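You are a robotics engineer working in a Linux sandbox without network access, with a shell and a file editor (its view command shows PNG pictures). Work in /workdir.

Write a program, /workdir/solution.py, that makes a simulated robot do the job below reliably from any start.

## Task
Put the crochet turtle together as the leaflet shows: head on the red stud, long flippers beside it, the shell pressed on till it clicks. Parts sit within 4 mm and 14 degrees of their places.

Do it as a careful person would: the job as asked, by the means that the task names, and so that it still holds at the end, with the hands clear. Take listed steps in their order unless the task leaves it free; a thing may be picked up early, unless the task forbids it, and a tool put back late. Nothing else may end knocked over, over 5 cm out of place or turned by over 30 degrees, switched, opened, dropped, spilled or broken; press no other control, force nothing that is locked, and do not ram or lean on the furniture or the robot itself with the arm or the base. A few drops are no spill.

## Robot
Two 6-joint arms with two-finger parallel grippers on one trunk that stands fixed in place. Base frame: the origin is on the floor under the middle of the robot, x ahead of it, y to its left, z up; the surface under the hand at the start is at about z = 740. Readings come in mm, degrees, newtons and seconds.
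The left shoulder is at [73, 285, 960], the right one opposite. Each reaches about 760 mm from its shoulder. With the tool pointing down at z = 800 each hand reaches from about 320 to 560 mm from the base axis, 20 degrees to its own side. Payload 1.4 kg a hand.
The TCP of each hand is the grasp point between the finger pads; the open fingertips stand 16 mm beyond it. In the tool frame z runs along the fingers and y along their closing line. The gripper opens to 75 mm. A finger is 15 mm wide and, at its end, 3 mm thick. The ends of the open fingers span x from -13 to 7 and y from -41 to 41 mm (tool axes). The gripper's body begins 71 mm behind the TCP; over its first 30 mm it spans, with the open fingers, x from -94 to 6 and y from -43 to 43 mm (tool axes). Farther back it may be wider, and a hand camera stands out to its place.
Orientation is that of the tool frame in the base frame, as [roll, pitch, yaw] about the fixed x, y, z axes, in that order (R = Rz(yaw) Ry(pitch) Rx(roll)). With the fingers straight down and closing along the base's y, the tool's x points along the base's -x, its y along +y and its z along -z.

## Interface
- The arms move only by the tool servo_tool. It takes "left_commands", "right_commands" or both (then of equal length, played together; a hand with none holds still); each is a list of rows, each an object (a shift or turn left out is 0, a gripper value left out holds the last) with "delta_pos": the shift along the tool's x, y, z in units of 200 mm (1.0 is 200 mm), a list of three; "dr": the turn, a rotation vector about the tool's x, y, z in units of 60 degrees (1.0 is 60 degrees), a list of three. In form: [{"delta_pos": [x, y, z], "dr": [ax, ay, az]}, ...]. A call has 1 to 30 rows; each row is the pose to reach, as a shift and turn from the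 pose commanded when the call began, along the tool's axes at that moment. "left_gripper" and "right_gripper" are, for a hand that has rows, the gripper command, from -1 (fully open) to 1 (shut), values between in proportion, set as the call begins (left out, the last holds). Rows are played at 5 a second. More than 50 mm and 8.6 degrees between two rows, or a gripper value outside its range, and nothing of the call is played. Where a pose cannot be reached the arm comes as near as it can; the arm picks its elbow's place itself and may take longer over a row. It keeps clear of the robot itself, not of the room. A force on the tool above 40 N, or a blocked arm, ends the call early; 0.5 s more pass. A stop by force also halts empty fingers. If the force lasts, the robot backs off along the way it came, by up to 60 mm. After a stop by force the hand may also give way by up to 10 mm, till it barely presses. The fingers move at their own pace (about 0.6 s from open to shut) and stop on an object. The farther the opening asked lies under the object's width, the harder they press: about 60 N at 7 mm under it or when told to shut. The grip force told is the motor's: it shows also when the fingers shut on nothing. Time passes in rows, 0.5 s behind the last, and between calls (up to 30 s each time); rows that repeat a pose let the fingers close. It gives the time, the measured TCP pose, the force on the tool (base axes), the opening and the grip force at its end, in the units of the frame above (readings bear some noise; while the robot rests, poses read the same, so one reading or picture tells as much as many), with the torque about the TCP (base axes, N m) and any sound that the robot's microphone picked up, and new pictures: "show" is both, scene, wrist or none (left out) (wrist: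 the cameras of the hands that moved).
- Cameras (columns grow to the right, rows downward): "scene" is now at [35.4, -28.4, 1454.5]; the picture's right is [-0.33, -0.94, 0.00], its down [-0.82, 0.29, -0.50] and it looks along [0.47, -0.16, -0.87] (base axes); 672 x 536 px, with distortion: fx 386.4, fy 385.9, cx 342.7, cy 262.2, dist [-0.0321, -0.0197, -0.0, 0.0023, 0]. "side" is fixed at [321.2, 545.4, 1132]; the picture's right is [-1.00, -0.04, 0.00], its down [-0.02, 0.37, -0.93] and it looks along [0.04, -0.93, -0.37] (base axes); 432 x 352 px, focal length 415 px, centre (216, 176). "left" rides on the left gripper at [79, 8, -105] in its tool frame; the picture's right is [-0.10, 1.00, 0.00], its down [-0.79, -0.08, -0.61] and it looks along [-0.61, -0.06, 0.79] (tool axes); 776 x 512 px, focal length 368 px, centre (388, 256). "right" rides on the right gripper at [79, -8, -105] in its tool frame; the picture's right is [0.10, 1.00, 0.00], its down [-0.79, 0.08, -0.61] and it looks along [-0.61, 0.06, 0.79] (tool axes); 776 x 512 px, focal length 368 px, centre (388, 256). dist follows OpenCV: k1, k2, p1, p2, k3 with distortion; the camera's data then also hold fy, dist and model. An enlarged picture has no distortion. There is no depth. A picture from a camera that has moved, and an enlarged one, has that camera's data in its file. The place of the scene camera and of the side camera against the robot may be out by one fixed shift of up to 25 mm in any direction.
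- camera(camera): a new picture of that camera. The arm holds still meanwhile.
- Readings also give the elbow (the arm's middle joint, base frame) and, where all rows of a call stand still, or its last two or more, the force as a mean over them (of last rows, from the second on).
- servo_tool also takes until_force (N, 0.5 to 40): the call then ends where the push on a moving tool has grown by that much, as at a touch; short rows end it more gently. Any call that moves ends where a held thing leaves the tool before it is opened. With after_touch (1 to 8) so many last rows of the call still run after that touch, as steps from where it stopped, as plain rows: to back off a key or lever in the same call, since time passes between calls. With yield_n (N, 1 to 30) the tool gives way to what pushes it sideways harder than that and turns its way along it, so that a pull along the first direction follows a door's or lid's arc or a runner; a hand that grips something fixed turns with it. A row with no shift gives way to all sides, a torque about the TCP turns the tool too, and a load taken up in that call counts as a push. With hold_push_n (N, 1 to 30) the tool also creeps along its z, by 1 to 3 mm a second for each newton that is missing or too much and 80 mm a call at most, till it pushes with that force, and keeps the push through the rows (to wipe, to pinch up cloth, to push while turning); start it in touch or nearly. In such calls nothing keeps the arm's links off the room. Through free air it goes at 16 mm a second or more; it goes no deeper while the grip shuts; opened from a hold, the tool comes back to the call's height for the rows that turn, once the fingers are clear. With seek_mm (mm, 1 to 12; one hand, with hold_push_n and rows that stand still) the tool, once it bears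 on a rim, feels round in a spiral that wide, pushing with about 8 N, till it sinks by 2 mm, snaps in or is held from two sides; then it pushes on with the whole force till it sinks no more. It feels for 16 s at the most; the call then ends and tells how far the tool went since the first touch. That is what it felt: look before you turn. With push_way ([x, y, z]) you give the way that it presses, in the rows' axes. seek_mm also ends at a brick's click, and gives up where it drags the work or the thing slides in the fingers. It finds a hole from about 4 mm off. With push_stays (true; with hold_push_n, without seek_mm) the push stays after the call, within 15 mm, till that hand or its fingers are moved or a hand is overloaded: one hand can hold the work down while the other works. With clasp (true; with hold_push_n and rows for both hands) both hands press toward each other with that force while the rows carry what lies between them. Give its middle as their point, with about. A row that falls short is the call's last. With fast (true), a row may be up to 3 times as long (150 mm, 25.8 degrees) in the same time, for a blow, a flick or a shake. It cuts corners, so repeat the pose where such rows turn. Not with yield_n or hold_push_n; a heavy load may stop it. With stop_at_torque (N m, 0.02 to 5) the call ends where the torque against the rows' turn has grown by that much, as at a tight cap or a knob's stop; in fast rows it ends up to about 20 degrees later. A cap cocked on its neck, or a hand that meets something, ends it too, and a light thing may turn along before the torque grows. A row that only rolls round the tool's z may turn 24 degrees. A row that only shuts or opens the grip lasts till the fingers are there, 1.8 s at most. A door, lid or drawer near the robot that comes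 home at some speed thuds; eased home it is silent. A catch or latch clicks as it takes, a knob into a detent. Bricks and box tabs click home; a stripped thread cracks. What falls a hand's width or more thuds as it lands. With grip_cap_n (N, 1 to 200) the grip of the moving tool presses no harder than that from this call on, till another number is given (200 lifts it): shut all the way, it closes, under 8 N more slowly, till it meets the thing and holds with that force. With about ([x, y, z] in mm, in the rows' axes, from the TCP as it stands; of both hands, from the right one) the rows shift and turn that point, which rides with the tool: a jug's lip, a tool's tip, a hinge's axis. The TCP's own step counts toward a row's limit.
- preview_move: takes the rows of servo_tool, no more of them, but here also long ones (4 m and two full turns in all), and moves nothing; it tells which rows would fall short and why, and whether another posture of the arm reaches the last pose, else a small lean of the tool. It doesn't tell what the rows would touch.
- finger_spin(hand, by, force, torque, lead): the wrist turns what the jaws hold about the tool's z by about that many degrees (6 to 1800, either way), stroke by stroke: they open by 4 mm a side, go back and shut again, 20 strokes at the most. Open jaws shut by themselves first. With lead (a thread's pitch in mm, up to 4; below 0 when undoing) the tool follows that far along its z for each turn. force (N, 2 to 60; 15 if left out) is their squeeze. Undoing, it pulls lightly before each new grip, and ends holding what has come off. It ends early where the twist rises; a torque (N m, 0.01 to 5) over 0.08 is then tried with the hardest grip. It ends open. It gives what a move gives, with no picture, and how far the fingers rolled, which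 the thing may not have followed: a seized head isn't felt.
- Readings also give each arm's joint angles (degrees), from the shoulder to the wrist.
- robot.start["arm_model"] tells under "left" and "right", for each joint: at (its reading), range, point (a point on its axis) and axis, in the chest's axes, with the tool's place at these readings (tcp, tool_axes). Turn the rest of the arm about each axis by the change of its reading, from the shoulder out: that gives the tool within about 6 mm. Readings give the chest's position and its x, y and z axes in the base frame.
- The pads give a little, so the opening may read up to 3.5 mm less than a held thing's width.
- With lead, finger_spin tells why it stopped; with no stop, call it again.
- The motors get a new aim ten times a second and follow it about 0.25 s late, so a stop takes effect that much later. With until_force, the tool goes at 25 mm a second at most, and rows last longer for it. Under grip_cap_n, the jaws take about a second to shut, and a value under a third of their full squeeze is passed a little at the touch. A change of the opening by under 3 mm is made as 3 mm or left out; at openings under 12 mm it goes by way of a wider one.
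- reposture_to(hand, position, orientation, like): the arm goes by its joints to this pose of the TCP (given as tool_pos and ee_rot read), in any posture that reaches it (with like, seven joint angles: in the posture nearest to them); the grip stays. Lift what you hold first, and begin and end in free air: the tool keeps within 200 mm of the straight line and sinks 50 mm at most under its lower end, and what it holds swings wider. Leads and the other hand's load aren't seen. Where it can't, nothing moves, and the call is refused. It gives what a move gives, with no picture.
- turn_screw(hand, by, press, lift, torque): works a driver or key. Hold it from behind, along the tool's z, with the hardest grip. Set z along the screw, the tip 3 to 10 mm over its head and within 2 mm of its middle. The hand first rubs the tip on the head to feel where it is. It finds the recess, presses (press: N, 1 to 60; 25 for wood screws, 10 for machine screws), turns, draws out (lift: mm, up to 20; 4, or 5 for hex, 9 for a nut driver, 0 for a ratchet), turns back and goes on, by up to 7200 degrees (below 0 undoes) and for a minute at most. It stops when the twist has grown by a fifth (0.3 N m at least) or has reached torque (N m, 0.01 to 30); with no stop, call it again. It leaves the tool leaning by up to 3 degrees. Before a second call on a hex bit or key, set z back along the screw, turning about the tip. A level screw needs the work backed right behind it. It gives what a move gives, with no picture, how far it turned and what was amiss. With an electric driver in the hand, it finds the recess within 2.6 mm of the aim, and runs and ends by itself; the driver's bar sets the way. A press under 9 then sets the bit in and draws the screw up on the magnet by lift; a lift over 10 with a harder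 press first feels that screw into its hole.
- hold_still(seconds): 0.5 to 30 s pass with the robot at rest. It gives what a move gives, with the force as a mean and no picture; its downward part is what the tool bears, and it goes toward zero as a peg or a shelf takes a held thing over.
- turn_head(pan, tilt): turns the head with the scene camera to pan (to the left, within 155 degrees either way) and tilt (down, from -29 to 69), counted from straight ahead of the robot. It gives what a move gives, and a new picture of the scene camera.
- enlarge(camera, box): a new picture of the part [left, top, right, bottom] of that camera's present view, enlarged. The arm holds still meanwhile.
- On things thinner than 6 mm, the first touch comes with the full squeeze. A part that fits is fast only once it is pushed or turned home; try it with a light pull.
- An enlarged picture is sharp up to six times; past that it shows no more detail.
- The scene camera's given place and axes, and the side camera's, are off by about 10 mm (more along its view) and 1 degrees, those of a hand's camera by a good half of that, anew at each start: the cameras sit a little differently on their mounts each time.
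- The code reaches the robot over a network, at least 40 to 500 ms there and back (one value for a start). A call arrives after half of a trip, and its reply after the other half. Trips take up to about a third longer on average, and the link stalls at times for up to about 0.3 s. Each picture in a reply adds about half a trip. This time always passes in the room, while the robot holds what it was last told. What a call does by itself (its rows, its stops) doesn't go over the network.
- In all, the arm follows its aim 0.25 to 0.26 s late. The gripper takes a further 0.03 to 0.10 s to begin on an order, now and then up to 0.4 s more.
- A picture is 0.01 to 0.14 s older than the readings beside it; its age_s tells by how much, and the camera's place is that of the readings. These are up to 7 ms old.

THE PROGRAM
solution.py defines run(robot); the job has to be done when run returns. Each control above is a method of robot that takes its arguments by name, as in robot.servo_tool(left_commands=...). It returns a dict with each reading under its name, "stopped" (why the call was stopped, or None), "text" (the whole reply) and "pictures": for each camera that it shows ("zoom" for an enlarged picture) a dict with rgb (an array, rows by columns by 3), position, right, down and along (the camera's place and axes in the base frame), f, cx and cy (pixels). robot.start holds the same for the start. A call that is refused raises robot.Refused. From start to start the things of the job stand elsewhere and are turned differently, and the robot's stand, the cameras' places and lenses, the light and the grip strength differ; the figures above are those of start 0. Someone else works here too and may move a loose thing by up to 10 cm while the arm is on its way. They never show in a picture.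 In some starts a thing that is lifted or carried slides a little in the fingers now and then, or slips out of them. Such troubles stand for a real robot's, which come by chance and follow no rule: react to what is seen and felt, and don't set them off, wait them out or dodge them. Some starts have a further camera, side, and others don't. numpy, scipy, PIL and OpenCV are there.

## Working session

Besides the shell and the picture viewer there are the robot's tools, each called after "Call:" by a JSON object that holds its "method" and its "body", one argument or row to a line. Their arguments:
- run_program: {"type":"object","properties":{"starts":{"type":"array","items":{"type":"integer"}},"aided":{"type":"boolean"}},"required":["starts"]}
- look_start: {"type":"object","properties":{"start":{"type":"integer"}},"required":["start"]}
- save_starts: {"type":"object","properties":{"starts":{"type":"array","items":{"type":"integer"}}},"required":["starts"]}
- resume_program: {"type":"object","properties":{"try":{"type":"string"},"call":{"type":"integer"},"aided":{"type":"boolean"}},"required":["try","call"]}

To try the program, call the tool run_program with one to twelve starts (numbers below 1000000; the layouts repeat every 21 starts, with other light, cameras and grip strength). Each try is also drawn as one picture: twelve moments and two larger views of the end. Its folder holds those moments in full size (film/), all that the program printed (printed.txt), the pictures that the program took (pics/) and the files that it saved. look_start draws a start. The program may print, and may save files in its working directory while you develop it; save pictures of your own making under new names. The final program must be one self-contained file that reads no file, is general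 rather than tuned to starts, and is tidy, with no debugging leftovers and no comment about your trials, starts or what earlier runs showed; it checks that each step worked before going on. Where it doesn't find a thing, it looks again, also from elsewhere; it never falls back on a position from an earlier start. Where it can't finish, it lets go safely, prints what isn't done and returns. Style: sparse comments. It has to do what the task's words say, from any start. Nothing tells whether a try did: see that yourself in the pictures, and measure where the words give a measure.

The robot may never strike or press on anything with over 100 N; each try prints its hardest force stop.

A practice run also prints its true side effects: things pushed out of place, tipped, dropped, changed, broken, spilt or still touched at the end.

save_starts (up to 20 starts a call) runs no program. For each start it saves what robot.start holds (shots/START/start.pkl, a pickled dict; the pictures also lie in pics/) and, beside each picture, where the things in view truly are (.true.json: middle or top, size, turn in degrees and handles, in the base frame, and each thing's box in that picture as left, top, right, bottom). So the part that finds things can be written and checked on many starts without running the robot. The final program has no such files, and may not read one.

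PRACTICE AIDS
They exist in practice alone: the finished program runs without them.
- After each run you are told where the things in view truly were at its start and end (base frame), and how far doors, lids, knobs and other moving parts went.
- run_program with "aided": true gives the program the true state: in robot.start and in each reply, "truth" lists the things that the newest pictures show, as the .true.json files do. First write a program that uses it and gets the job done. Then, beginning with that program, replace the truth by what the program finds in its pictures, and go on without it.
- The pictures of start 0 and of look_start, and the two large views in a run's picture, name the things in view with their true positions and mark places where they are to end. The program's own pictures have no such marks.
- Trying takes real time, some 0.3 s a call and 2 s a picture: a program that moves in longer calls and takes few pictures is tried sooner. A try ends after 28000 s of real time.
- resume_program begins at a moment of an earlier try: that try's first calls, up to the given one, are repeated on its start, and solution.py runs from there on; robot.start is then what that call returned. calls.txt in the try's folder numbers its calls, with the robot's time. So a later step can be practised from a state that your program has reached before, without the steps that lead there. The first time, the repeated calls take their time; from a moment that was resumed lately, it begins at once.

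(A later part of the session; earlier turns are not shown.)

```bash
cd /workdir; cat src/b_vision.py
```

```text
# Matching models to pictures

class View:
    def __init__(self, picture, pose):
        self.pose, self.back = pose, inv(pose)
        self.f, self.centre = picture["f"], np.array([picture["cx"], picture["cy"]]) - 0.5
        self.size = np.array(picture["rgb"].shape[1::-1])
        rgb = cv2.GaussianBlur(picture["rgb"].astype(np.float32), (0, 0), 1.0) + 4
        self.tint = np.log(np.dstack([rgb.mean(2), rgb[..., 1] / rgb[..., 0], rgb[..., 2] / rgb[..., 1]]))

    def project(self, T, points):
        P = apply(self.back @ T, points)
        return P[..., :2] / np.maximum(P[..., 2:], 1) * self.f + self.centre, P[..., 2]

    def inside(self, pixels):
        return ((pixels > 4) & (pixels < self.size - 5)).all(-1)

    def sample(self, pixels):
        pixels = pixels.astype(np.float32)
        return cv2.remap(self.tint, pixels[..., 0], pixels[..., 1], cv2.INTER_LINEAR, borderMode=cv2.BORDER_REPLICATE)

    def cast(self, things, pixels):
        """Depth and tint of the nearest piece at each pixel."""
        depth, seen = np.full(len(pixels), 1e9), np.zeros(len(pixels), int)
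        rays = np.c_[(pixels - self.centre) / self.f, np.ones(len(pixels))]
        for model, T in things:
            eye = inv(T) @ self.pose
            for corners, planes, tint in zip(model.corners, model.planes, model.tints):
                q = self.project(T, corners)[0]
                i = np.flatnonzero(((pixels >= q.min(0)) & (pixels <= q.max(0))).all(1))
                if len(i):
                    slope = rays[i] @ eye[:3, :3].T @ planes[:, :3].T
                    t = -(planes @ eye[:, 3]) / (slope + 1e-12)
                    near, far = np.where(slope < 0, t, 0).max(1), np.where(slope >= 0, t, 1e9).min(1)
                    hit = (near < far) & (near < depth[i])
                    depth[i[hit]], seen[i[hit]] = near[hit], tint
        return depth, seen

    def outline(self, model, T, others):
        """Visible edge points of a model, their normals in the picture and the change of tint across them."""
        found = []
        for corners, tint in zip(model.corners, model.tints):
            q, depth = self.project(T, corners)
            a = cv2.convexHull(q.astype(np.float32), returnPoints=False)[:, 0]
            b = np.roll(a, -1)
            side = q[b] - q[a]
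            length = norm(side, axis=1) + 1e-9
            run = np.r_[0, np.cumsum(length)]
            count = int(np.clip(run[-1] * depth.mean() / self.f / 1.2, 0, 400)) + 4
            s = (np.arange(count) + 0.5) / count * run[-1]
            i = np.searchsorted(run, s) - 1
            t = ((s - run[i]) / length[i])[:, None]
            found.append(np.c_[corners[a[i]] * (1 - t) + corners[b[i]] * t,
                               side[i, ::-1] * [1, -1] / length[i, None], np.full(count, tint)])
        found = np.concatenate(found)
        found = found[self.inside(self.project(T, found[:, :3])[0])]
        points, normals, own = found[:, :3], found[:, 3:5], found[:, 5]
        q, depth = self.project(T, points)
        nudge = normals * 0.45 * self.f / depth[:, None]
        behind, seen = self.cast([(model, T), *others], np.r_[q - nudge, q + nudge])
        inner, outer = seen.reshape(2, -1)
        change = TINT_TABLE[inner] - TINT_TABLE[outer]
        keep = (inner == own) & (norm(change, axis=1) > 0.1) & (behind[len(q):] > depth - 1)
        keep &= outer != TINT_NAMES.index("dark")
        return points[keep], normals[keep], change[keep]

    def edges(self, T, points, normals, change, reach):
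        """The best matching edge within reach of each point, and how clear it is."""
        q, depth = self.project(T, points)
        scale = self.f / depth.mean()
        pitch = max(0.5, reach * scale / 24)
        k = int(reach * scale / pitch) + 4
        s = np.arange(-k, k + 1) * pitch
        line = q[:, None] + normals[:, None] * s[:, None]
        aside = normals[:, None, ::-1] * [1, -1] * 0.35 * scale
        profile = (self.sample(line) + self.sample(line + aside) + self.sample(line - aside)) / 3
        coloured = norm(change[:, 1:], axis=1) > 0.15
        change = change * np.where(coloured[:, None], [0.15, 1, 1], [1, 0.3, 0.3])
        p = np.einsum("nsc,nc->ns", profile, change / (change ** 2).sum(1)[:, None])
        d, s = p[:, :-4] + p[:, 1:-3] - p[:, 3:-1] - p[:, 4:], s[2:-2]
        i, j = np.arange(len(d)), np.argmax(d[:, 1:-1] * (1 - 0.4 * (s[1:-1] / s[-1]) ** 2), 1) + 1
        a, b, c = d[i, j - 1], d[i, j], d[i, j + 1]
        at = s[j] + pitch * np.clip(0.5 * (a - c) / np.minimum(a - 2 * b + c, -1e-6), -0.5, 0.5)
        return q + normals * at[:, None], (b >= np.maximum(a, c)) * np.clip(3 * b - 0.2, 0, 1)

    def fit(self, model, T, reaches=(3, 2, 1.2, 0.8), slack=(20, 20, 20, 5, 5, 20), others=()):
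        """Refines a pose; the score is the share of the outline that lies on edges."""
        first, prior = T, 1 / np.array(slack, float) ** 2
        for reach in reaches:
            points, normals, change = self.outline(model, T, others)
            if len(points) < 40:
                return first, 0.0
            goal, clear = self.edges(T, points, normals, change, reach)
            for step in range(6):
                q, depth = self.project(T, points)
                mm = depth.mean() / self.f
                miss = ((goal - q) * normals).sum(1) * mm
                pull = np.c_[normals * self.f, -(normals * (q - self.centre)).sum(1)] / depth[:, None]
                pull = pull @ (self.back @ T)[:3, :3] * mm
                J = np.c_[pull, np.radians(np.cross(points, pull))]
                spread = reach * max(0.15, 0.6 ** (step + 1))
                weight = clear / (1 + (miss / spread) ** 2) ** 2 / spread ** 2 / 6
                home = inv(T) @ first
                x = np.linalg.solve(J.T @ (J * weight[:, None]) + np.diag(prior),
                                    J.T @ (weight * miss) + prior * np.r_[home[:3, 3], rotvec(home)])
                T = T @ frame(rot(x[3:]), x[:3])
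        return T, float(np.mean(clear * (abs(miss) < max(0.4, 0.8 * mm))))

    def search(self, model, guesses, good, others=(), rough=(40, 40, 6, 1, 1, 8), slack=(20, 20, 20, 2, 2, 20)):
        """As fit, from guesses that may be well off."""
        best = guesses[0], 0.0
        for T in guesses:
            T, _ = self.fit(model, T, (12, 8, 5), rough, others)
            best = max(best, self.fit(model, T, (4, 2.5, 1.5, 0.9), slack, others), key=lambda found: found[1])
            if best[1] > good:
                break
        return best


def around(T, hop):
    return [shift(x, y) @ T for x, y in [(0, 0), (hop, 0), (-hop, 0), (0, hop), (0, -hop)]]


def told_pose(picture):
    axes = np.c_[picture["right"], picture["down"], picture["along"]]
    return frame(Rotation.from_matrix(axes).as_matrix(), picture["position"])


def zoom(robot, camera, whole, points):
    """An enlarged picture that takes in the given points (camera axes) as far as the view allows."""
    size = np.array(whole["rgb"].shape[1::-1])
    q = points[:, :2] / np.maximum(points[:, 2:], 20) * whole["f"] + [whole["cx"], whole["cy"]]
    q = np.clip(q, 0, size)
    half = size / 2 * np.clip((np.ptp(q, axis=0) / size).max(), 0.17, 1)
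    middle = np.clip((q.min(0) + q.max(0)) / 2, half, size - half)
    box = [int(round(v)) for v in np.r_[middle - half, middle + half]]
    return robot.enlarge(camera=camera, box=box)["pictures"]["zoom"]


class Calibration:
    """A Kalman filter for the joint offsets of both arms.

    Things lie level on the table and stay put, so each sighting tells something about the arm.
    """
    ARMS = dict(left=slice(0, 6), right=slice(6, 12))

    def __init__(self):
        self.x = np.zeros(12)
        self.cov = np.diag(np.array([0.7, 1, 1, 1.8, 1.8, 3] * 2) ** 2)
        self.marks = {}

    def offsets(self, arm):
        return self.x[self.ARMS[arm]]

    def forget(self, name):
        self.marks.pop(name, None)

    def mark(self, name, T):
        self.marks[name] = np.arange(3) + len(self.x)
        self.x = np.r_[self.x, T[:2, 3], yaw_of(T)]
        self.cov = np.pad(self.cov, (0, 3))
        self.cov[-3:, -3:] = np.eye(3) * 1e4

    def update(self, arm, name, T, J, noise):
        """J tells how the arm's offsets shift and turn the sighted pose T."""
        for _ in range(2):
            if name not in self.marks:
                self.mark(name, T)
            x, y, yaw = self.x[self.marks[name]]
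            miss = np.r_[x - T[0, 3], y - T[1, 3], TABLE - T[2, 3], np.degrees([T[1, 2], -T[0, 2]]),
                         wrap(yaw - yaw_of(T))]
            H = np.zeros((6, len(self.x)))
            H[:, self.ARMS[arm]] = J
            H[[0, 1, 5], self.marks[name]] = -1
            S = H @ self.cov @ H.T + np.diag(np.square(noise))
            if miss @ np.linalg.solve(S, miss) < 25:
                gain = self.cov @ H.T @ inv(S)
                self.x, self.cov = self.x + gain @ miss, self.cov - gain @ S @ gain.T
                return
            self.forget(name)
```

```bash
cd /workdir; cat src/c_hand.py; cat src/d_table.py
```

```text
# The arms

class Hand:
    """One arm. Its poses are true ones: readings corrected by the calibration."""

    def __init__(self, robot, name, calibration):
        self.robot, self.name, self.calibration = robot, name, calibration
        arm = robot.start["arm_model"][name]
        joints = [i for i, (low, high) in enumerate(arm["range"]) if high > low]
        point, tool = np.array(arm["point"])[joints], np.array(arm["tool_axes"])
        wrist = point[5] + tool[2] * ((point[4] - point[5]) @ tool[2])
        self.base = np.r_[point[0, :2], point[1, 2]] + robot.start["chest position"]
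        self.reach_out = norm((point[1] - point[0])[:2])
        self.links = norm(point[2] - point[1]), norm(point[3] - point[2]), norm(wrist - point[3])
        self.tip = tool @ (arm["tcp"] - wrist) * [1, 0, 1]
        self.note(robot.start)
        self.aim = self.read
        # Limits in the geometric angles of joints(); the elbow keeps off its stretched pose.
        spare = np.array(arm["range"])[joints] - np.array(arm["at"])[joints, None]
        self.limits = self.joints(self.read)[:, None] + spare
        self.limits[0], self.limits[4], self.limits[5] = (-110, 110), (-85, 85), arm["range"][joints[5]]
        self.limits[2, 0] = 10
        self.whole = robot.start["pictures"][name]
        self.mount = inv(self.read) @ told_pose(self.whole)
        self.calibrated = False

    def note(self, reply):
        R = Rotation.from_euler("xyz", reply[self.name + "_ee_rot"], degrees=True).as_matrix()
        self.read = frame(R, reply[self.name + "_tool_pos"])
        self.opening = reply[self.name + "_opening"]

    def wrist(self, T):
        return T[..., :3, 3] - T[..., :3, :3] @ self.tip - self.base

    def joints(self, T):
        """Inverse kinematics for a pose or a stack of poses."""
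        w, x, z = self.wrist(T), T[..., :3, 0], T[..., :3, 2]
        swing = np.arctan2(w[..., 1], w[..., 0])
        c, s = np.cos(swing), np.sin(swing)
        pitch = np.arctan2(z[..., 0] * c + z[..., 1] * s, z[..., 2]) % (2 * np.pi)
        side = np.arcsin(z[..., 0] * s - z[..., 1] * c)
        hinge = np.stack([np.cos(pitch) * c, np.cos(pitch) * s, -np.sin(pitch)], -1)
        roll = np.arctan2((np.cross(hinge, x) * z).sum(-1), (hinge * x).sum(-1))
        upper, fore, last = self.links
        r = np.hypot(w[..., 0], w[..., 1]) - self.reach_out - last * np.sin(pitch)
        h = w[..., 2] - last * np.cos(pitch)
        elbow = np.arccos(np.clip((r * r + h * h - upper ** 2 - fore ** 2) / (2 * upper * fore), -1, 1))
        shoulder = np.arctan2(r, h) - np.arctan2(fore * np.sin(elbow), upper + fore * np.cos(elbow))
        return np.degrees(np.stack([swing, shoulder, elbow, pitch - shoulder - elbow, side, roll], -1))

    def chain(self, q):
        """The tool's pose, and a point and the direction of each joint's axis."""
        steps = [self.base, (self.reach_out, 0, 0), *[(0, 0, link) for link in self.links], (0, 0, 0)]
        T, points, axes = np.eye(4), [], []
        for step, axis, angle in zip(steps, (2, 1, 1, 1, 0, 2), q):
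            T = T @ frame(rot(np.eye(3)[axis] * angle), step)
            points.append(T[:3, 3])
            axes.append(T[:3, axis])
        return T @ shift(*self.tip), np.array(points), np.array(axes)

    def corrected(self, T, sign=1):
        q = self.joints(T)
        return self.chain(q + sign * self.calibration.offsets(self.name))[0] @ inv(self.chain(q)[0]) @ T

    @property
    def pose(self):
        return self.corrected(self.read)

    def spare(self, T):
        """Degrees left to the nearest joint limit."""
        q = self.joints(T)
        read = q - self.calibration.offsets(self.name)
        left = np.minimum(read - self.limits[:, 0], self.limits[:, 1] - read)
        left[..., 2] = np.minimum(left[..., 2], q[..., 2] - self.limits[2, 0]) / 2
        return left.min(-1)

    def play(self, poses, opening=None, **options):
        """Plays poses, given as the robot reads them."""
        if opening is not None:
            options[self.name + "_gripper"] = float(np.clip(1 - opening / 37.5, -1, 1))
        steps = [inv(self.aim) @ T for T in poses]
        rows = [dict(delta_pos=(T[:3, 3] / 200).tolist(), dr=(rotvec(T) / 60).tolist()) for T in steps]
        reply = self.robot.servo_tool(**{self.name + "_commands": rows}, **options)
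        self.note(reply)
        self.aim = self.read if reply["stopped"] else poses[-1]
        return reply

    def between(self, a, b, pace):
        """Rows from a to b, with the wrist on an arc round the shoulder."""
        qa, qb, wa, wb = self.joints(a), self.joints(b), self.wrist(a), self.wrist(b)
        angle = max(abs(qb - qa)[[0, 5]].sum(), norm(rotvec(inv(a) @ b)))
        count = int(max((norm(wb - wa) + 1.5 * angle) / pace, angle / 7.5)) + 1
        rows = []
        for t in np.arange(1, count) / count:
            q = qa + t * (qb - qa)
            R = self.chain(q)[0][:3, :3]
            r = (1 - t) * norm(wa[:2]) + t * norm(wb[:2])
            w = np.array([r * np.cos(np.radians(q[0])), r * np.sin(np.radians(q[0])), wa[2] + t * (wb[2] - wa[2])])
            rows.append(frame(R, self.base + w + R @ self.tip))
        return rows + [b]

    def go(self, *targets, pace=30, opening=None):
        rows = [self.aim]
        for T in targets:
            rows += self.between(rows[-1], self.corrected(T, -1), pace)
        rows = rows[1:] + rows[-1:]
        for i in range(0, len(rows), 22):
            reply = self.play(rows[i:i + 22], opening)
            if reply["stopped"]:
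                raise Trouble(f"the {self.name} arm was stopped: {reply['stopped']}")

    def nudge(self, T, point, gain=1.0, pace=4, **options):
        """Moves the aim by what a point of the tool lacks to its place in T."""
        want = self.corrected(T, -1)
        twist = rotvec(want @ inv(self.read))
        here = apply(self.read, point)
        R = rot(twist * (norm(twist) > 0.8))
        goal = frame(R, here - R @ here + gain * (apply(want, point) - here)) @ self.aim
        return self.play(self.between(self.aim, goal, pace) + [goal], **options)

    def settle(self, T, point=(0, 0, 0), within=(1, 1), tries=6):
        """Works against the joints' friction till a point of the tool is in place, across and in height."""
        for attempt in range(tries + 1):
            miss = apply(T, point) - apply(self.pose, point)
            if norm(miss[:2]) < within[0] and abs(miss[2]) < within[1] and norm(rotvec(inv(T) @ self.pose)) < 1.2:
                return True
            if norm(miss) > 25:
                break
            if attempt < tries:
                self.nudge(T, point, 0.8)
        return False

    def grip(self, opening, rows=3, **options):
        return self.play([self.aim] * rows, opening, **options)

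    def look(self, points):
        camera = self.pose @ self.mount
        return View(zoom(self.robot, self.name, self.whole, apply(inv(camera), points)), camera)

    def fingers(self):
        return finger_model(self.opening), self.pose

    def calibrate(self):
        """Finds where the camera sits from the outline of the open fingers."""
        view = self.look(apply(self.pose, bar(-40, 15, 70, -30, 25)))
        T, score = view.search(*self.fingers(), 0.6, hop=7, slack=(7, 7, 7, 0.4, 0.4, 0.4), final=(7, 7, 7, 0.4, 0.4, 0.4))
        if score > 0.5:
            self.mount, self.calibrated = inv(T) @ view.pose, True
        return score

    def learn(self, name, T, noise):
        """Feeds a sighting to the calibration and returns it as it reads afterwards."""
        relative = inv(self.pose) @ T
        _, points, axes = self.chain(self.joints(self.pose))
        J = np.c_[np.radians(np.cross(axes, T[:3, 3] - points)), axes].T
        self.calibration.update(self.name, name, T, J, noise)
        return self.pose @ relative


# Surveying the table

# Circles x, radius and height that cover each part.
FOOTPRINTS = dict(head=[(0, 10, 17), (15, 8, 17), (43, 20, 38), (53, 20, 38)],
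                  long=[(0, 9, 17), (15, 7, 17), (38, 15, 20), (55, 16, 20), (75, 14, 19)],
                  short=[(0, 9, 17), (15, 7, 17), (38, 15, 21), (48, 15, 21)],
                  tail=[(0, 9, 17), (15, 7, 17), (33, 11, 17), (46, 9, 16), (59, 6, 13)],
                  belly=[(0, 60, 23), (0, 11, 35)], shell=[(0, 63, 20), (0, 50, 33), (0, 32, 40), (0, 15, 61)])
# Hues of the top view, relative to the table's wood.
HUES = dict(wood=(0, 0), green=(0.57, -0.53), white=(0.22, 0.35), teal=(1.22, 0.34), red=(-1.0, 0.5))
CELL = 2.0
XS, YS = np.arange(140, 780, CELL), np.arange(-700, 460, CELL)
GRID = np.stack(np.broadcast_arrays(XS[:, None], YS, TABLE + 10), -1)
PLATE_FRONT, PLATE_TOP = 162, 842
UPRIGHT = (20, 20, 0.5, 0.3, 0.3, 20)


class Part:
    def __init__(self, kind, pose):
        self.kind, self.pose, self.model = kind, pose, MODELS[kind]

    def circles(self):
        return np.array([[*apply(self.pose, (x, 0, high)), r] for x, r, high in FOOTPRINTS[self.kind]])

    def skirt(self):
        """Points round the part's foot, in its own frame."""
        return np.concatenate([lathe([(r, 0)], x, n=int(6 + r / 3)) for x, r, _ in FOOTPRINTS[self.kind]])

    def middle(self):
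        return apply(self.pose, self.skirt()).mean(0)


def gap(points, parts):
    """How far each set of points keeps from the parts."""
    least = np.full(points.shape[:-2], 1e3)
    for x, y, top, r in (circle for part in parts for circle in part.circles()):
        across = np.hypot(points[..., 0] - x, points[..., 1] - y) - r
        least = np.minimum(least, np.maximum(across, points[..., 2] - top).min(-1))
    return least


def top_view(views):
    """A mask over GRID for each hue; later pictures cover earlier ones."""
    label = np.full(GRID.shape[:2], -1)
    for view in views:
        q, depth = view.project(np.eye(4), GRID)
        tint = view.sample(q)
        seen = view.inside(q) & (depth > 50)
        seen &= tint[..., 0] > np.median(tint[seen][:, 0]) - 2
        core = seen & (abs(GRID[..., 0] - 400) < 130) & (abs(GRID[..., 1]) < 400)
        hue = tint[seen][:, 1:] - np.median(tint[core][:, 1:], axis=0)
        label[seen] = norm(hue[:, None] - np.array(list(HUES.values())), axis=2).argmin(1)
    return {name: label == i for i, name in enumerate(HUES)}


def share(mask, points):
    """The share of each set of points that falls on the mask."""
    i = np.clip(np.rint((points[..., 0] - XS[0]) / CELL), 0, len(XS) - 1).astype(int)
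    j = np.clip(np.rint((points[..., 1] - YS[0]) / CELL), 0, len(YS) - 1).astype(int)
    return mask[i, j].mean(-1)


class Table:
    """The parts in the given views, and the table's bounds: wall, near edge and the leaflets' foot."""

    def __init__(self, views):
        self.views, self.masks = views, top_view(views)
        labels, _ = ndimage.label(ndimage.binary_opening(self.masks["wood"], np.ones((5, 5))))
        wood = labels == np.bincount(labels.ravel(), labels.ravel() > 0).argmax()
        self.near = np.median(XS[wood[:, abs(YS) < 300].argmax(0)])
        self.wall = np.percentile(YS[wood[abs(XS - self.near - 160) < 130].argmax(1)], 65)
        self.far = ndimage.grey_opening(ndimage.grey_closing((wood * XS[:, None]).max(0), 70), 50)
        self.far[YS < self.wall + 30] = np.interp(self.wall + 30, YS, self.far)
        inside = (GRID[..., 0] > self.near) & (GRID[..., 0] < self.far) & (GRID[..., 1] > self.wall)
        self.masks = {name: mask & inside for name, mask in self.masks.items()}
        self.belly, self.shell = self.find_belly(), self.find_shell()
        self.limbs = self.find_limbs()

    def parts(self, *without):
        return [part for part in [self.belly, self.shell, *self.limbs] if part and part not in without]

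    def view_of(self, T):
        return min(self.views, key=lambda view: abs(view.project(T, (0, 0, 0))[0] / view.size - 0.5).max())

    def match(self, kind, T, slack=UPRIGHT):
        return self.view_of(T).fit(MODELS[kind], T, (8, 5, 3, 2, 1.5), slack)

    def disc_of(self, mask, radius, least):
        kernel = cv2.getStructuringElement(cv2.MORPH_ELLIPSE, (int(radius / CELL) * 2 + 1,) * 2)
        cover = cv2.filter2D(mask.astype(np.float32), -1, kernel / kernel.sum())
        return GRID.reshape(-1, 3)[cover.argmax(), :2] if cover.max() > least else None

    def find_belly(self):
        centre = self.disc_of(self.masks["white"] | self.masks["red"], 58, 0.55)
        if centre is not None:
            poses = [flat(*centre, yaw) for yaw in range(0, 360, 4)]
            stud = lathe([(2, 0), (4, 0), (7, 0)], STUD_RING, n=8)
            red = share(self.masks["red"], np.array([apply(T, stud) for T in poses]))
            if red.max() > 0.1:
                return Part("belly", self.match("belly", poses[red.argmax()])[0])

    def find_shell(self):
        centre = self.disc_of(self.masks["teal"] & (GRID[..., 1] < 400), 62, 0.55)
        if centre is not None:
            return Part("shell", flat(*self.match("shell", flat(*centre, 0))[0][:2, 3], 0))

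    def find_limbs(self):
        """Lays each kind of limb, turned every way, on the green patches."""
        green = self.masks["green"]
        centres = GRID[::2, ::2][(ndimage.distance_transform_edt(green) * CELL > 5)[::2, ::2]]
        guesses = []
        for kind in dict(SEATS):
            body = MODELS[kind].corners[0]
            rim = body[ConvexHull(body[:, :2]).vertices] * [1, 1, 0]
            middle = (rim.max(0) + rim.min(0)) / 2
            out = (rim - middle) / norm(rim - middle, axis=1)[:, None]
            tab = np.array([(x, y, 0) for x in (6, 10, 14, 18) for y in (-4, 0, 4)])
            for yaw in range(0, 360, 10):
                def on(mask, points):
                    return share(mask, centres[:, None] + apply(turn(z=yaw), points - middle))
                score = on(green, rim - 2 * out) - on(green, rim + 5 * out)
                score += 0.6 * on(self.masks["red" if kind == "head" else "white"], tab)
                guesses += [(score[i], kind, *centres[i, :2], yaw, middle) for i in np.flatnonzero(score > 0.75)]
        limbs, taken = [], []
        for _, kind, x, y, yaw, middle in sorted(guesses, key=lambda guess: -guess[0]):
            wanted = sum(name == kind for name, _ in SEATS) - sum(limb.kind == kind for limb in limbs)
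            if wanted and gap(np.array([[x, y, TABLE]]), taken) > 3:
                taken.append(Part(kind, flat(x, y, yaw) @ shift(*-middle)))
                limbs.append(Part(kind, level(self.match(kind, taken[-1].pose)[0])))
        return limbs

    def room(self, points):
        """How far each set of points keeps from the wall, the leaning leaflets and the robot's plate."""
        x, y, z = np.moveaxis(points, -1, 0)
        leaflet = 0.8 * (np.interp(y, YS, self.far) + 0.55 * (z - TABLE) - x)
        plate = np.maximum(x - PLATE_FRONT, z - PLATE_TOP)
        return np.min([y - self.wall - 12, leaflet - 8, plate - 5], axis=(0, -1))
```

```bash
cd /workdir; cat dev/lib.py dev/util.py dev/rec.py dev/surv_data.py dev/t_surv.py; cat dev/e3.py; cat dev/e5.py; cat dev/fingcal.py; ls runs runs/010* | head -60
```

```text
import sys; sys.path.insert(0,'/workdir/dev')
from util import *
import glob as _g
for _f in sorted(_g.glob('/workdir/src/[a-y]_*.py')): exec(compile(open(_f).read(),_f,'exec'))
np.set_printoptions(suppress=True,linewidth=200,precision=1)
def six(T): return np.r_[T[:3,3],rotvec(T)]
def tpose(t):
    k={'turtle belly':'belly','turtle head':'head','turtle tail':'tail','long flipper':'long','short flipper':'short','turtle shell':'shell'}.get(t['name'])
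    if not k: return None
    d=dict(head=31.7,long=40.3,short=27.3,tail=28.4).get(k,0)
    return k,flat(*t['centre'][:2],t['yaw'])@shift(-d)
def draw(v,rgb,things,k=2):
    im=cv2.resize(np.ascontiguousarray(rgb[...,::-1]),None,fx=k,fy=k,interpolation=cv2.INTER_CUBIC)
    for i,(m,T) in enumerate(things):
        p,n,c=v.outline(m,T,[t for j,t in enumerate(things) if j!=i])
        for q in v.project(T,p)[0]: cv2.circle(im,tuple(int(x) for x in (q+.5)*k*4),4,[(255,255,0),(255,0,255),(0,255,255)][i%3],-1,cv2.LINE_AA,2)
    return im
import pickle, cv2, numpy as np, glob
def load(run,st='*'):
    p=glob.glob(f'/workdir/runs/{int(run):03d}_start{st}/log.pkl')[0]; out=[]
    with open(p,'rb') as f:
        while True:
            try: out.append(pickle.load(f))
            except EOFError: break
    return out
def pic(o,c=None):
    if c is None: c=list(o['pictures'])[0]
    p=dict(o['pictures'][c]); p['rgb']=cv2.imdecode(p.pop('jpg'),1)[...,::-1].copy(); return p
def sheet(ims,path,cols=4,w=388,labels=None):
    out=[]
    for i,im in enumerate(ims):
        h=int(w*512/776); a=cv2.resize(np.ascontiguousarray(im[...,::-1]),(w,h),interpolation=cv2.INTER_AREA)
        if labels: cv2.putText(a,str(labels[i]),(3,14),0,.5,(0,255,255),1)
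        out.append(a)
    while len(out)%cols: out.append(np.zeros_like(out[0]))
    cv2.imwrite(path,np.vstack([np.hstack(out[i:i+cols]) for i in range(0,len(out),cols)]))

import pickle as _pk
class Recorder:
    def __init__(s, robot):
        s._r = robot; s.start = robot.start; s.Refused = robot.Refused; s.n = 0
        s.f = open('log.pkl', 'wb'); s.put('start', {}, robot.start)
    def put(s, name, kw, o):
        d = dict(o); d['pictures'] = {}
        for c, p in (o.get('pictures') or {}).items():
            q = dict(p); q['jpg'] = cv2.imencode('.jpg', q.pop('rgb')[..., ::-1], [1, 97])[1]; d['pictures'][c] = q
        _pk.dump((s.n, name, kw, d), s.f); s.f.flush(); s.n += 1
    def __getattr__(s, name):
        def call(**kw):
            o = getattr(s._r, name)(**kw); s.put(name, kw, o); return o
        return call
_run = run
def run(robot):
    _run(Recorder(robot))
exec(open('/workdir/dev/lib.py').read())
def data(st):
    L=load(6 if st==21 else 7 if st<32 else 8,st); return L
exec(open('/workdir/dev/surv_data.py').read())
import time
TB={}
for st in range(21,41):
    L=data(st); P=[pic(L[n][3]) for n in(6,7)]; TH=[x for x in map(tpose,L[5][3]['truth']) if x]; B=dict(TH)['belly']
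    t0=time.time(); t=Table([View(p,told_pose(p)) for p in P]); dt=time.time()-t0
    raw,sc=t.match('belly',t.belly.pose,(20,20,30,1,1,20)); fix=B[:3,3]-raw[:3,3]
    t=Table([View(p,shift(*fix)@told_pose(p)) for p in P]); line=''
    for k,T in TH:
        c=[p for p in t.parts() if p.kind==k]
        if not c: line+=' %s MISSING'%k; continue
        p=min(c,key=lambda p:norm((p.pose-T)[:2,3])); line+=' %s %2.0f/%3.0f'%(k[:2],norm((p.pose-T)[:2,3]),0 if k=='shell' else wrap(yaw_of(p.pose)-yaw_of(T)))
    print(st,'%.1fs sc %.2f'%(dt,sc),fix.round(0),'near %.0f wall %.0f far %.0f'%(t.near,t.wall,t.far[(YS>-400)&(YS<300)].min()),line)
    TB[st]=dict(near=t.near,wall=t.wall,far=t.far,TH=TH)
pickle.dump(TB,open('dev/tables.pkl','wb'))

np.set_printoptions(suppress=True,linewidth=170,precision=1)
DOWN=turn(y=180)
GR=dict(head=(47,42,9),long=(47,31,3),short=(43,30,3),tail=(35,20,2.5),belly=(0,21,13),shell=(0,28,42))
def grasp(kind,pitch=0):
    x,w,z=GR[kind]; return shift(x,0,z)@turn(y=pitch)@DOWN@shift(z=-12.5)
def six(T): return np.r_[T[:3,3],rotvec(T)]
def tpose(t):
    k={'turtle belly':'belly','turtle head':'head','turtle tail':'tail','long flipper':'long','short flipper':'short','turtle shell':'shell'}.get(t['name'])
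    if not k: return None
    d=dict(head=31.7,long=40.3,short=27.3,tail=28.4).get(k,0)
    return k,flat(*t['centre'][:2],t['yaw'])@shift(-d)
def region(k,T,m=12): return apply(T,bar(-60-m,60+m,60+m,0,30) if k in('belly','shell') else bar(-10-m,dict(head=73,long=89).get(k,65)+m,18+m,0,25))
def sight(h,k,T,name,rough=True,others=()):
    v=h.look(region(k,T,25 if rough else 8)); o=[h.fingers(),*others]
    W,sc=v.search(MODELS[k],T,.55,o) if rough else v.fit(MODELS[k],T,slack=(20,20,20,2,2,20),others=o)
    d=six(inv(T)@W); W=h.learn(name,W,(1,1,1,.4,.4,.5) if k=='belly' else (1,1,1,1.5,1.5,1 if k!='shell' else 500))
    print('sight',k,round(sc,2),d,'->',W[:3,3],'offs',h.calibration.offsets(h.name)); return W
def high(T,z=860): return shift(z=z-T[2,3])@T
def pick(h,k,T,name,yaw=0,cap=200):
    G=turn(z=yaw)@grasp(k); w=GR[k][1]
    h.go(high(h.pose),high(T@G),shift(z=60)@T@G,opening=75)
    T0=T; T=sight(h,k,T,name)
    if k=='shell': T=flat(*T[:2,3],yaw_of(T0),T[2,3])
    h.go(shift(z=25)@T@G,opening=w+16); T=sight(h,k,T,name,False)
    h.go(shift(z=3)@T@G,pace=8); print(h.settle(T@G,within=(1.2,.8)),six(inv(T@G)@h.pose))
    o=h.grip(0,6,grip_cap_n=cap); print('grip',h.opening,o[h.name+'_finger_force'],six(inv(T@G)@h.pose))
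    held=inv(h.pose)@T
    h.go(shift(z=30)@h.pose,pace=8)
    v=h.look(region(k,h.pose@held)); W,sc=v.fit(MODELS[k],h.pose@held,(5,3,2,1.2,.8),slack=(20,20,20,8,8,20),others=[h.fingers()])
    print('in hand',round(sc,2),six(inv(h.pose@held)@W),h.opening); return inv(h.pose)@W
def insert(h,k,held,B,ang,seated):
    S=seat_pose(ang)
    def see(B,held,rough=False):
        v=h.look(np.r_[apply(B@S,bar(-55,25,62,5,20)),region(k,h.pose@held,4)])
        o=[h.fingers()]+[(MODELS[a],B@seat_pose(b)) for a,b in seated]
        B,sb=v.fit(MODELS['belly'],B,(8,5,3,2,1.2,.8) if rough else (2.5,1.5,.8),others=o+[(MODELS[k],h.pose@held)])
        W,sc=v.fit(MODELS[k],h.pose@held,(2.5,1.5,.8),(3,3,3,3,3,3),others=o+[(MODELS['belly'],B)])
        print('  see %.2f %.2f'%(sb,sc),'rel',six(inv(B@S@shift(z=14))@W@shift(z=14)),'slid',six(inv(h.pose@held)@W)); return B,inv(h.pose)@W
    tgt=lambda z:B@S@shift(z=z)@inv(held)
    h.go(high(h.pose),high(tgt(0)),tgt(35)); B,held=see(B,held,True); B=h.learn('belly',B,(1,1,1,.4,.4,.5))
    h.go(tgt(16),pace=8)
    for i in range(3):
        eye=apply(held,[0,0,14]); t=h.robot.n
        ok=h.settle(tgt(14),eye,(.5,1.5),8); print('  settle',ok,h.robot.n-t); B,held=see(B,held)
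        if norm((inv(B@S)@h.pose@held@shift(z=14))[:2,3])<.7: break
    h.nudge(tgt(5),eye,pace=2); B,held=see(B,held)
    h.nudge(tgt(0),eye,pace=2); B,held=see(B,held)
    h.settle(tgt(0),eye,(1,1),2)
    h.grip(GR[k][1]+12,3); B,held=see(B,held); W=h.pose@held
    h.go(shift(z=45)@h.pose,pace=10); B,_=see(B,inv(h.pose)@W)
    return B
def run(robot):
    C=Calibration(); L,R=Hand(robot,'left',C),Hand(robot,'right',C)
    print(R.limits,R.links,R.tip,R.base, six(inv(R.chain(R.joints(R.read))[0])@R.read))
    print(L.calibrate(),R.calibrate(),R.mount[:3,3])
    TH=[x for x in map(tpose,robot.start['truth']) if x]; P=lambda k,i=0:[t for n,t in TH if n==k][i]
    L.go(shift(330,300,1130)@turn(y=-50)@DOWN)
    B=P('belly'); 
    R.go(high(flat(420,-60,30)@DOWN)); B=sight(R,'belly',B,'belly')
    held=pick(R,'belly',B,'belly',yaw=60-yaw_of(B))
    B=flat(420,-80,-40); C.forget('belly')
    R.go(shift(z=30)@B@inv(held)); R.go(B@inv(held),pace=6); R.settle(B@inv(held)); R.grip(40); R.go(shift(z=60)@R.pose,pace=10); B=sight(R,'belly',B,'belly',False)
    held=pick(R,'head',P('head'),'head'); B=insert(R,'head',held,B,0,[])
    held=pick(R,'long',P('long',1),'long',cap=25); B=insert(R,'long',held,B,54,[('head',0)])
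    print([ (t['name'],t['centre'],t['yaw'],t['tilt']) for t in robot.camera(camera='scene')['truth'] if tpose(t)])
    R.go(high(R.pose),high(flat(330,-100,0)@DOWN),opening=0); R.go(flat(310,-90,0,775)@DOWN); B=sight(R,'belly',B,'belly',False)
    o=R.play(R.between(R.aim,shift(z=-35)@R.aim,3),until_force=8); print('touch',o['stopped'],R.pose[:3,3],o['right_ft_force'])
    B=sight(R,'belly',B,'belly',False); print('tcp over table',(inv(B)@R.pose)[2,3])
    R.go(high(R.pose),opening=75)
    for z in (760,800,860,950):
        print(z,robot.preview_move(right_commands=[dict(delta_pos=((inv(R.aim)@flat(x,-100,0,z)@DOWN)[:3,3]/200).tolist(),dr=(rotvec(inv(R.aim)@DOWN)/60).tolist()) for x in range(290,170,-10)])['text'][:500])

np.set_printoptions(suppress=True,linewidth=170,precision=1)
DOWN=turn(y=180)
GR=dict(head=(47,42,9),long=(47,31,3),short=(43,30,3),tail=(35,20,2.5),belly=(0,21,13),shell=(0,28,42))
def grasp(kind,pitch=0):
    x,w,z=GR[kind]; return shift(x,0,z)@turn(y=pitch)@DOWN@shift(z=-12.5)
def six(T): return np.r_[T[:3,3],rotvec(T)]
def tpose(t):
    k={'turtle belly':'belly','turtle head':'head','turtle tail':'tail','long flipper':'long','short flipper':'short','turtle shell':'shell'}.get(t['name'])
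    if not k: return None
    d=dict(head=31.7,long=40.3,short=27.3,tail=28.4).get(k,0)
    return k,flat(*t['centre'][:2],t['yaw'])@shift(-d)
def region(k,T,m=12): return apply(T,bar(-60-m,60+m,60+m,0,30) if k in('belly','shell') else bar(-10-m,dict(head=73,long=89).get(k,65)+m,18+m,0,25))
def sight(h,k,T,name,rough=True,others=()):
    v=h.look(region(k,T,25 if rough else 8)); o=[h.fingers(),*others]
    W,sc=v.search(MODELS[k],T,.55,o) if rough else v.fit(MODELS[k],T,slack=(20,20,20,2,2,20),others=o)
    d=six(inv(T)@W); W=h.learn(name,W,(1,1,1,.4,.4,.5) if k=='belly' else (1,1,1,1.5,1.5,1 if k!='shell' else 500))
    print('sight',k,round(sc,2),d,'->',W[:3,3],'offs',h.calibration.offsets(h.name)); return W
def high(T,z=860): return shift(z=z-T[2,3])@T
def pick(h,k,T,name,yaw=0,cap=200):
    G=turn(z=yaw)@grasp(k); w=GR[k][1]
    h.go(high(h.pose),high(T@G),shift(z=60)@T@G,opening=75)
    T0=T; T=sight(h,k,T,name)
    if k=='shell': T=flat(*T[:2,3],yaw_of(T0),T[2,3])
    h.go(shift(z=25)@T@G,opening=w+16); T=sight(h,k,T,name,False)
    h.go(shift(z=3)@T@G,pace=8); print(h.settle(T@G,within=(1.2,.8)),six(inv(T@G)@h.pose))
    o=h.grip(0,6,grip_cap_n=cap); print('grip',h.opening,o[h.name+'_finger_force'],six(inv(T@G)@h.pose))
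    held=inv(h.pose)@T
    h.go(shift(z=30)@h.pose,pace=8)
    v=h.look(region(k,h.pose@held)); W,sc=v.fit(MODELS[k],h.pose@held,(5,3,2,1.2,.8),slack=(20,20,20,8,8,20),others=[h.fingers()])
    print('in hand',round(sc,2),six(inv(h.pose@held)@W),h.opening); return inv(h.pose)@W
def insert(h,k,held,B,ang,seated):
    S=seat_pose(ang)
    def see(B,held,rough=False):
        v=h.look(np.r_[apply(B@S,bar(-55,25,62,5,20)),region(k,h.pose@held,4)])
        o=[h.fingers()]+[(MODELS[a],B@seat_pose(b)) for a,b in seated]
        B,sb=v.fit(MODELS['belly'],B,(8,5,3,2,1.2,.8) if rough else (2.5,1.5,.8),others=o+[(MODELS[k],h.pose@held)])
        W,sc=v.fit(MODELS[k],h.pose@held,(2.5,1.5,.8),(3,3,3,3,3,3),others=o+[(MODELS['belly'],B)])
        print('  see %.2f %.2f'%(sb,sc),'rel',six(inv(B@S@shift(z=14))@W@shift(z=14)),'slid',six(inv(h.pose@held)@W)); return B,inv(h.pose)@W
    tgt=lambda z:B@S@shift(z=z)@inv(held)
    h.go(high(h.pose),high(tgt(0)),tgt(35)); B,held=see(B,held,True); B=h.learn('belly',B,(1,1,1,.4,.4,.5))
    h.go(tgt(16),pace=8)
    for i in range(3):
        eye=apply(held,[0,0,14]); t=h.robot.n
        ok=h.settle(tgt(14),eye,(.5,1.5),8); print('  settle',ok,h.robot.n-t); B,held=see(B,held)
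        if norm((inv(B@S)@h.pose@held@shift(z=14))[:2,3])<.7: break
    h.nudge(tgt(5),eye,pace=2); B,held=see(B,held)
    h.nudge(tgt(0),eye,pace=2); B,held=see(B,held)
    h.settle(tgt(0),eye,(1,1),2)
    h.grip(GR[k][1]+12,3); B,held=see(B,held); W=h.pose@held
    h.go(shift(z=45)@h.pose,pace=10); B,_=see(B,inv(h.pose)@W)
    return B
def tr(robot):
    return [(t['name'],t['centre'],t['yaw'],t['tilt']) for t in robot.camera(camera='scene')['truth'] if t['name'] in('turtle belly','turtle shell')]
def run(robot):
    C=Calibration(); L,R=Hand(robot,'left',C),Hand(robot,'right',C)
    TH=[x for x in map(tpose,robot.start['truth']) if x]; P=lambda k,i=0:[t for n,t in TH if n==k][i]
    L.go(shift(330,300,1130)@turn(y=-50)@DOWN); R.go(shift(330,-300,1130)@turn(y=-50)@DOWN)
    print(L.calibrate(),R.calibrate(),R.mount[:3,3])
    B=P('belly')
    R.go(high(flat(420,-60,30)@DOWN)); B=sight(R,'belly',B,'belly')
    S=P('shell'); S=flat(*S[:2,3],0); R.go(high(S@DOWN,880)); sight(R,'shell',S,'shell')
    R.go(flat(*B[:2,3],20,870)@DOWN); R.go(flat(*B[:2,3],20,835)@DOWN,pace=8); B=sight(R,'belly',B,'belly',False)
    held=pick(R,'shell',S,'shell')
    R.go(high(R.pose,870))
    B=flat(*B[:2,3],20,B[2,3]); tgt=lambda z,x=0:B@shift(y=x,z=z)@inv(held)
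    off=0 if robot.start['truth'][0]['centre'][0]<420 else 3.5
    R.go(tgt(70,off)); R.go(tgt(45,off),pace=8); print(R.settle(tgt(41,off),held[:3,3],(.6,2)))
    if off:
        R.play(R.between(R.aim,shift(z=-12)@R.aim,3))
        o=R.play([R.aim]*10,hold_push_n=10,seek_mm=6); print(o['text'],six(inv(B)@R.pose@held),tr(robot)); R.aim=R.read
    else:
      for i in range(16):
        o=R.play(R.between(R.aim,shift(z=-8)@R.aim,3)+[shift(z=-8)@R.aim]*2)
        print(i,six(inv(B)@R.pose@held),o['right_ft_force'],R.opening,o['stopped'])
        if 'click' in o['text']: print(o['text']); print(list(o)); break
    print(tr(robot))
    R.play(R.between(R.aim,R.read,20)); R.grip(50); R.go(shift(z=60)@R.pose); print(tr(robot))
exec(open('/workdir/dev/surv_data.py').read())
def rp(o,h): return frame(Rotation.from_euler('xyz',o[h+'_ee_rot'],degrees=True).as_matrix(),o[h+'_tool_pos'])
out=[]
for st in range(22,41):
    L=data(st); line=''
    for h,ns in(('left',(1,8)),('right',(2,9))):
        M=inv(rp(L[0][3],h))@told_pose(L[0][3]['pictures'][h])
        for n in ns:
            p=pic(L[n][3]); v=View(p,M); m=finger_model(L[0][3][h+'_opening'])
            T,sc=v.search(m,[M@shift(x,y,z)@inv(M) for x,y in((0,0),(6,0),(-6,0),(0,6),(0,-6)) for z in(0,10,-10,20,-20)],.62 if n>5 else .52,(),(12,12,12,.4,.4,.4),(12,12,12,.4,.4,.4))
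            line+=' | %.2f %s'%(sc,np.array2string(T[:3,3],formatter={'all':lambda x:'%5.1f'%x}))
            if sc<.5 and len(out)<6: out.append(draw(v,p['rgb'],[(m,T)],1))
    print(st,line)
out.append(p['rgb'])
while len(out)%2: out.append(out[0]*0)
cv2.imwrite('v/s.png',np.vstack([np.hstack(out[i:i+2]) for i in range(0,len(out),2)]))
print(L[8][3]['pictures']['zoom']['right'].tolist(), six(inv(rp(L[5][3],'left'))@told_pose(L[8][3]['pictures']['zoom'])@inv(inv(rp(L[0][3],'left'))@told_pose(L[0][3]['pictures']['left']))))
runs:
002_start3
003_start3
004_start12
004_start16
004_start5
005_start12
006_start21
007_start22
007_start23
007_start24
007_start25
007_start26
007_start27
007_start28
007_start29
007_start30
007_start31
008_start32
008_start33
008_start34
008_start35
008_start36
008_start37
008_start38
008_start39
008_start40
009_start33
010_start26
010_start33

runs/010_start26:
calls.txt
film
film.png
log.pkl
pics
printed.txt
solution.py

runs/010_start33:
calls.txt
film
film.png
log.pkl
pics
printed.txt
solution.py
```

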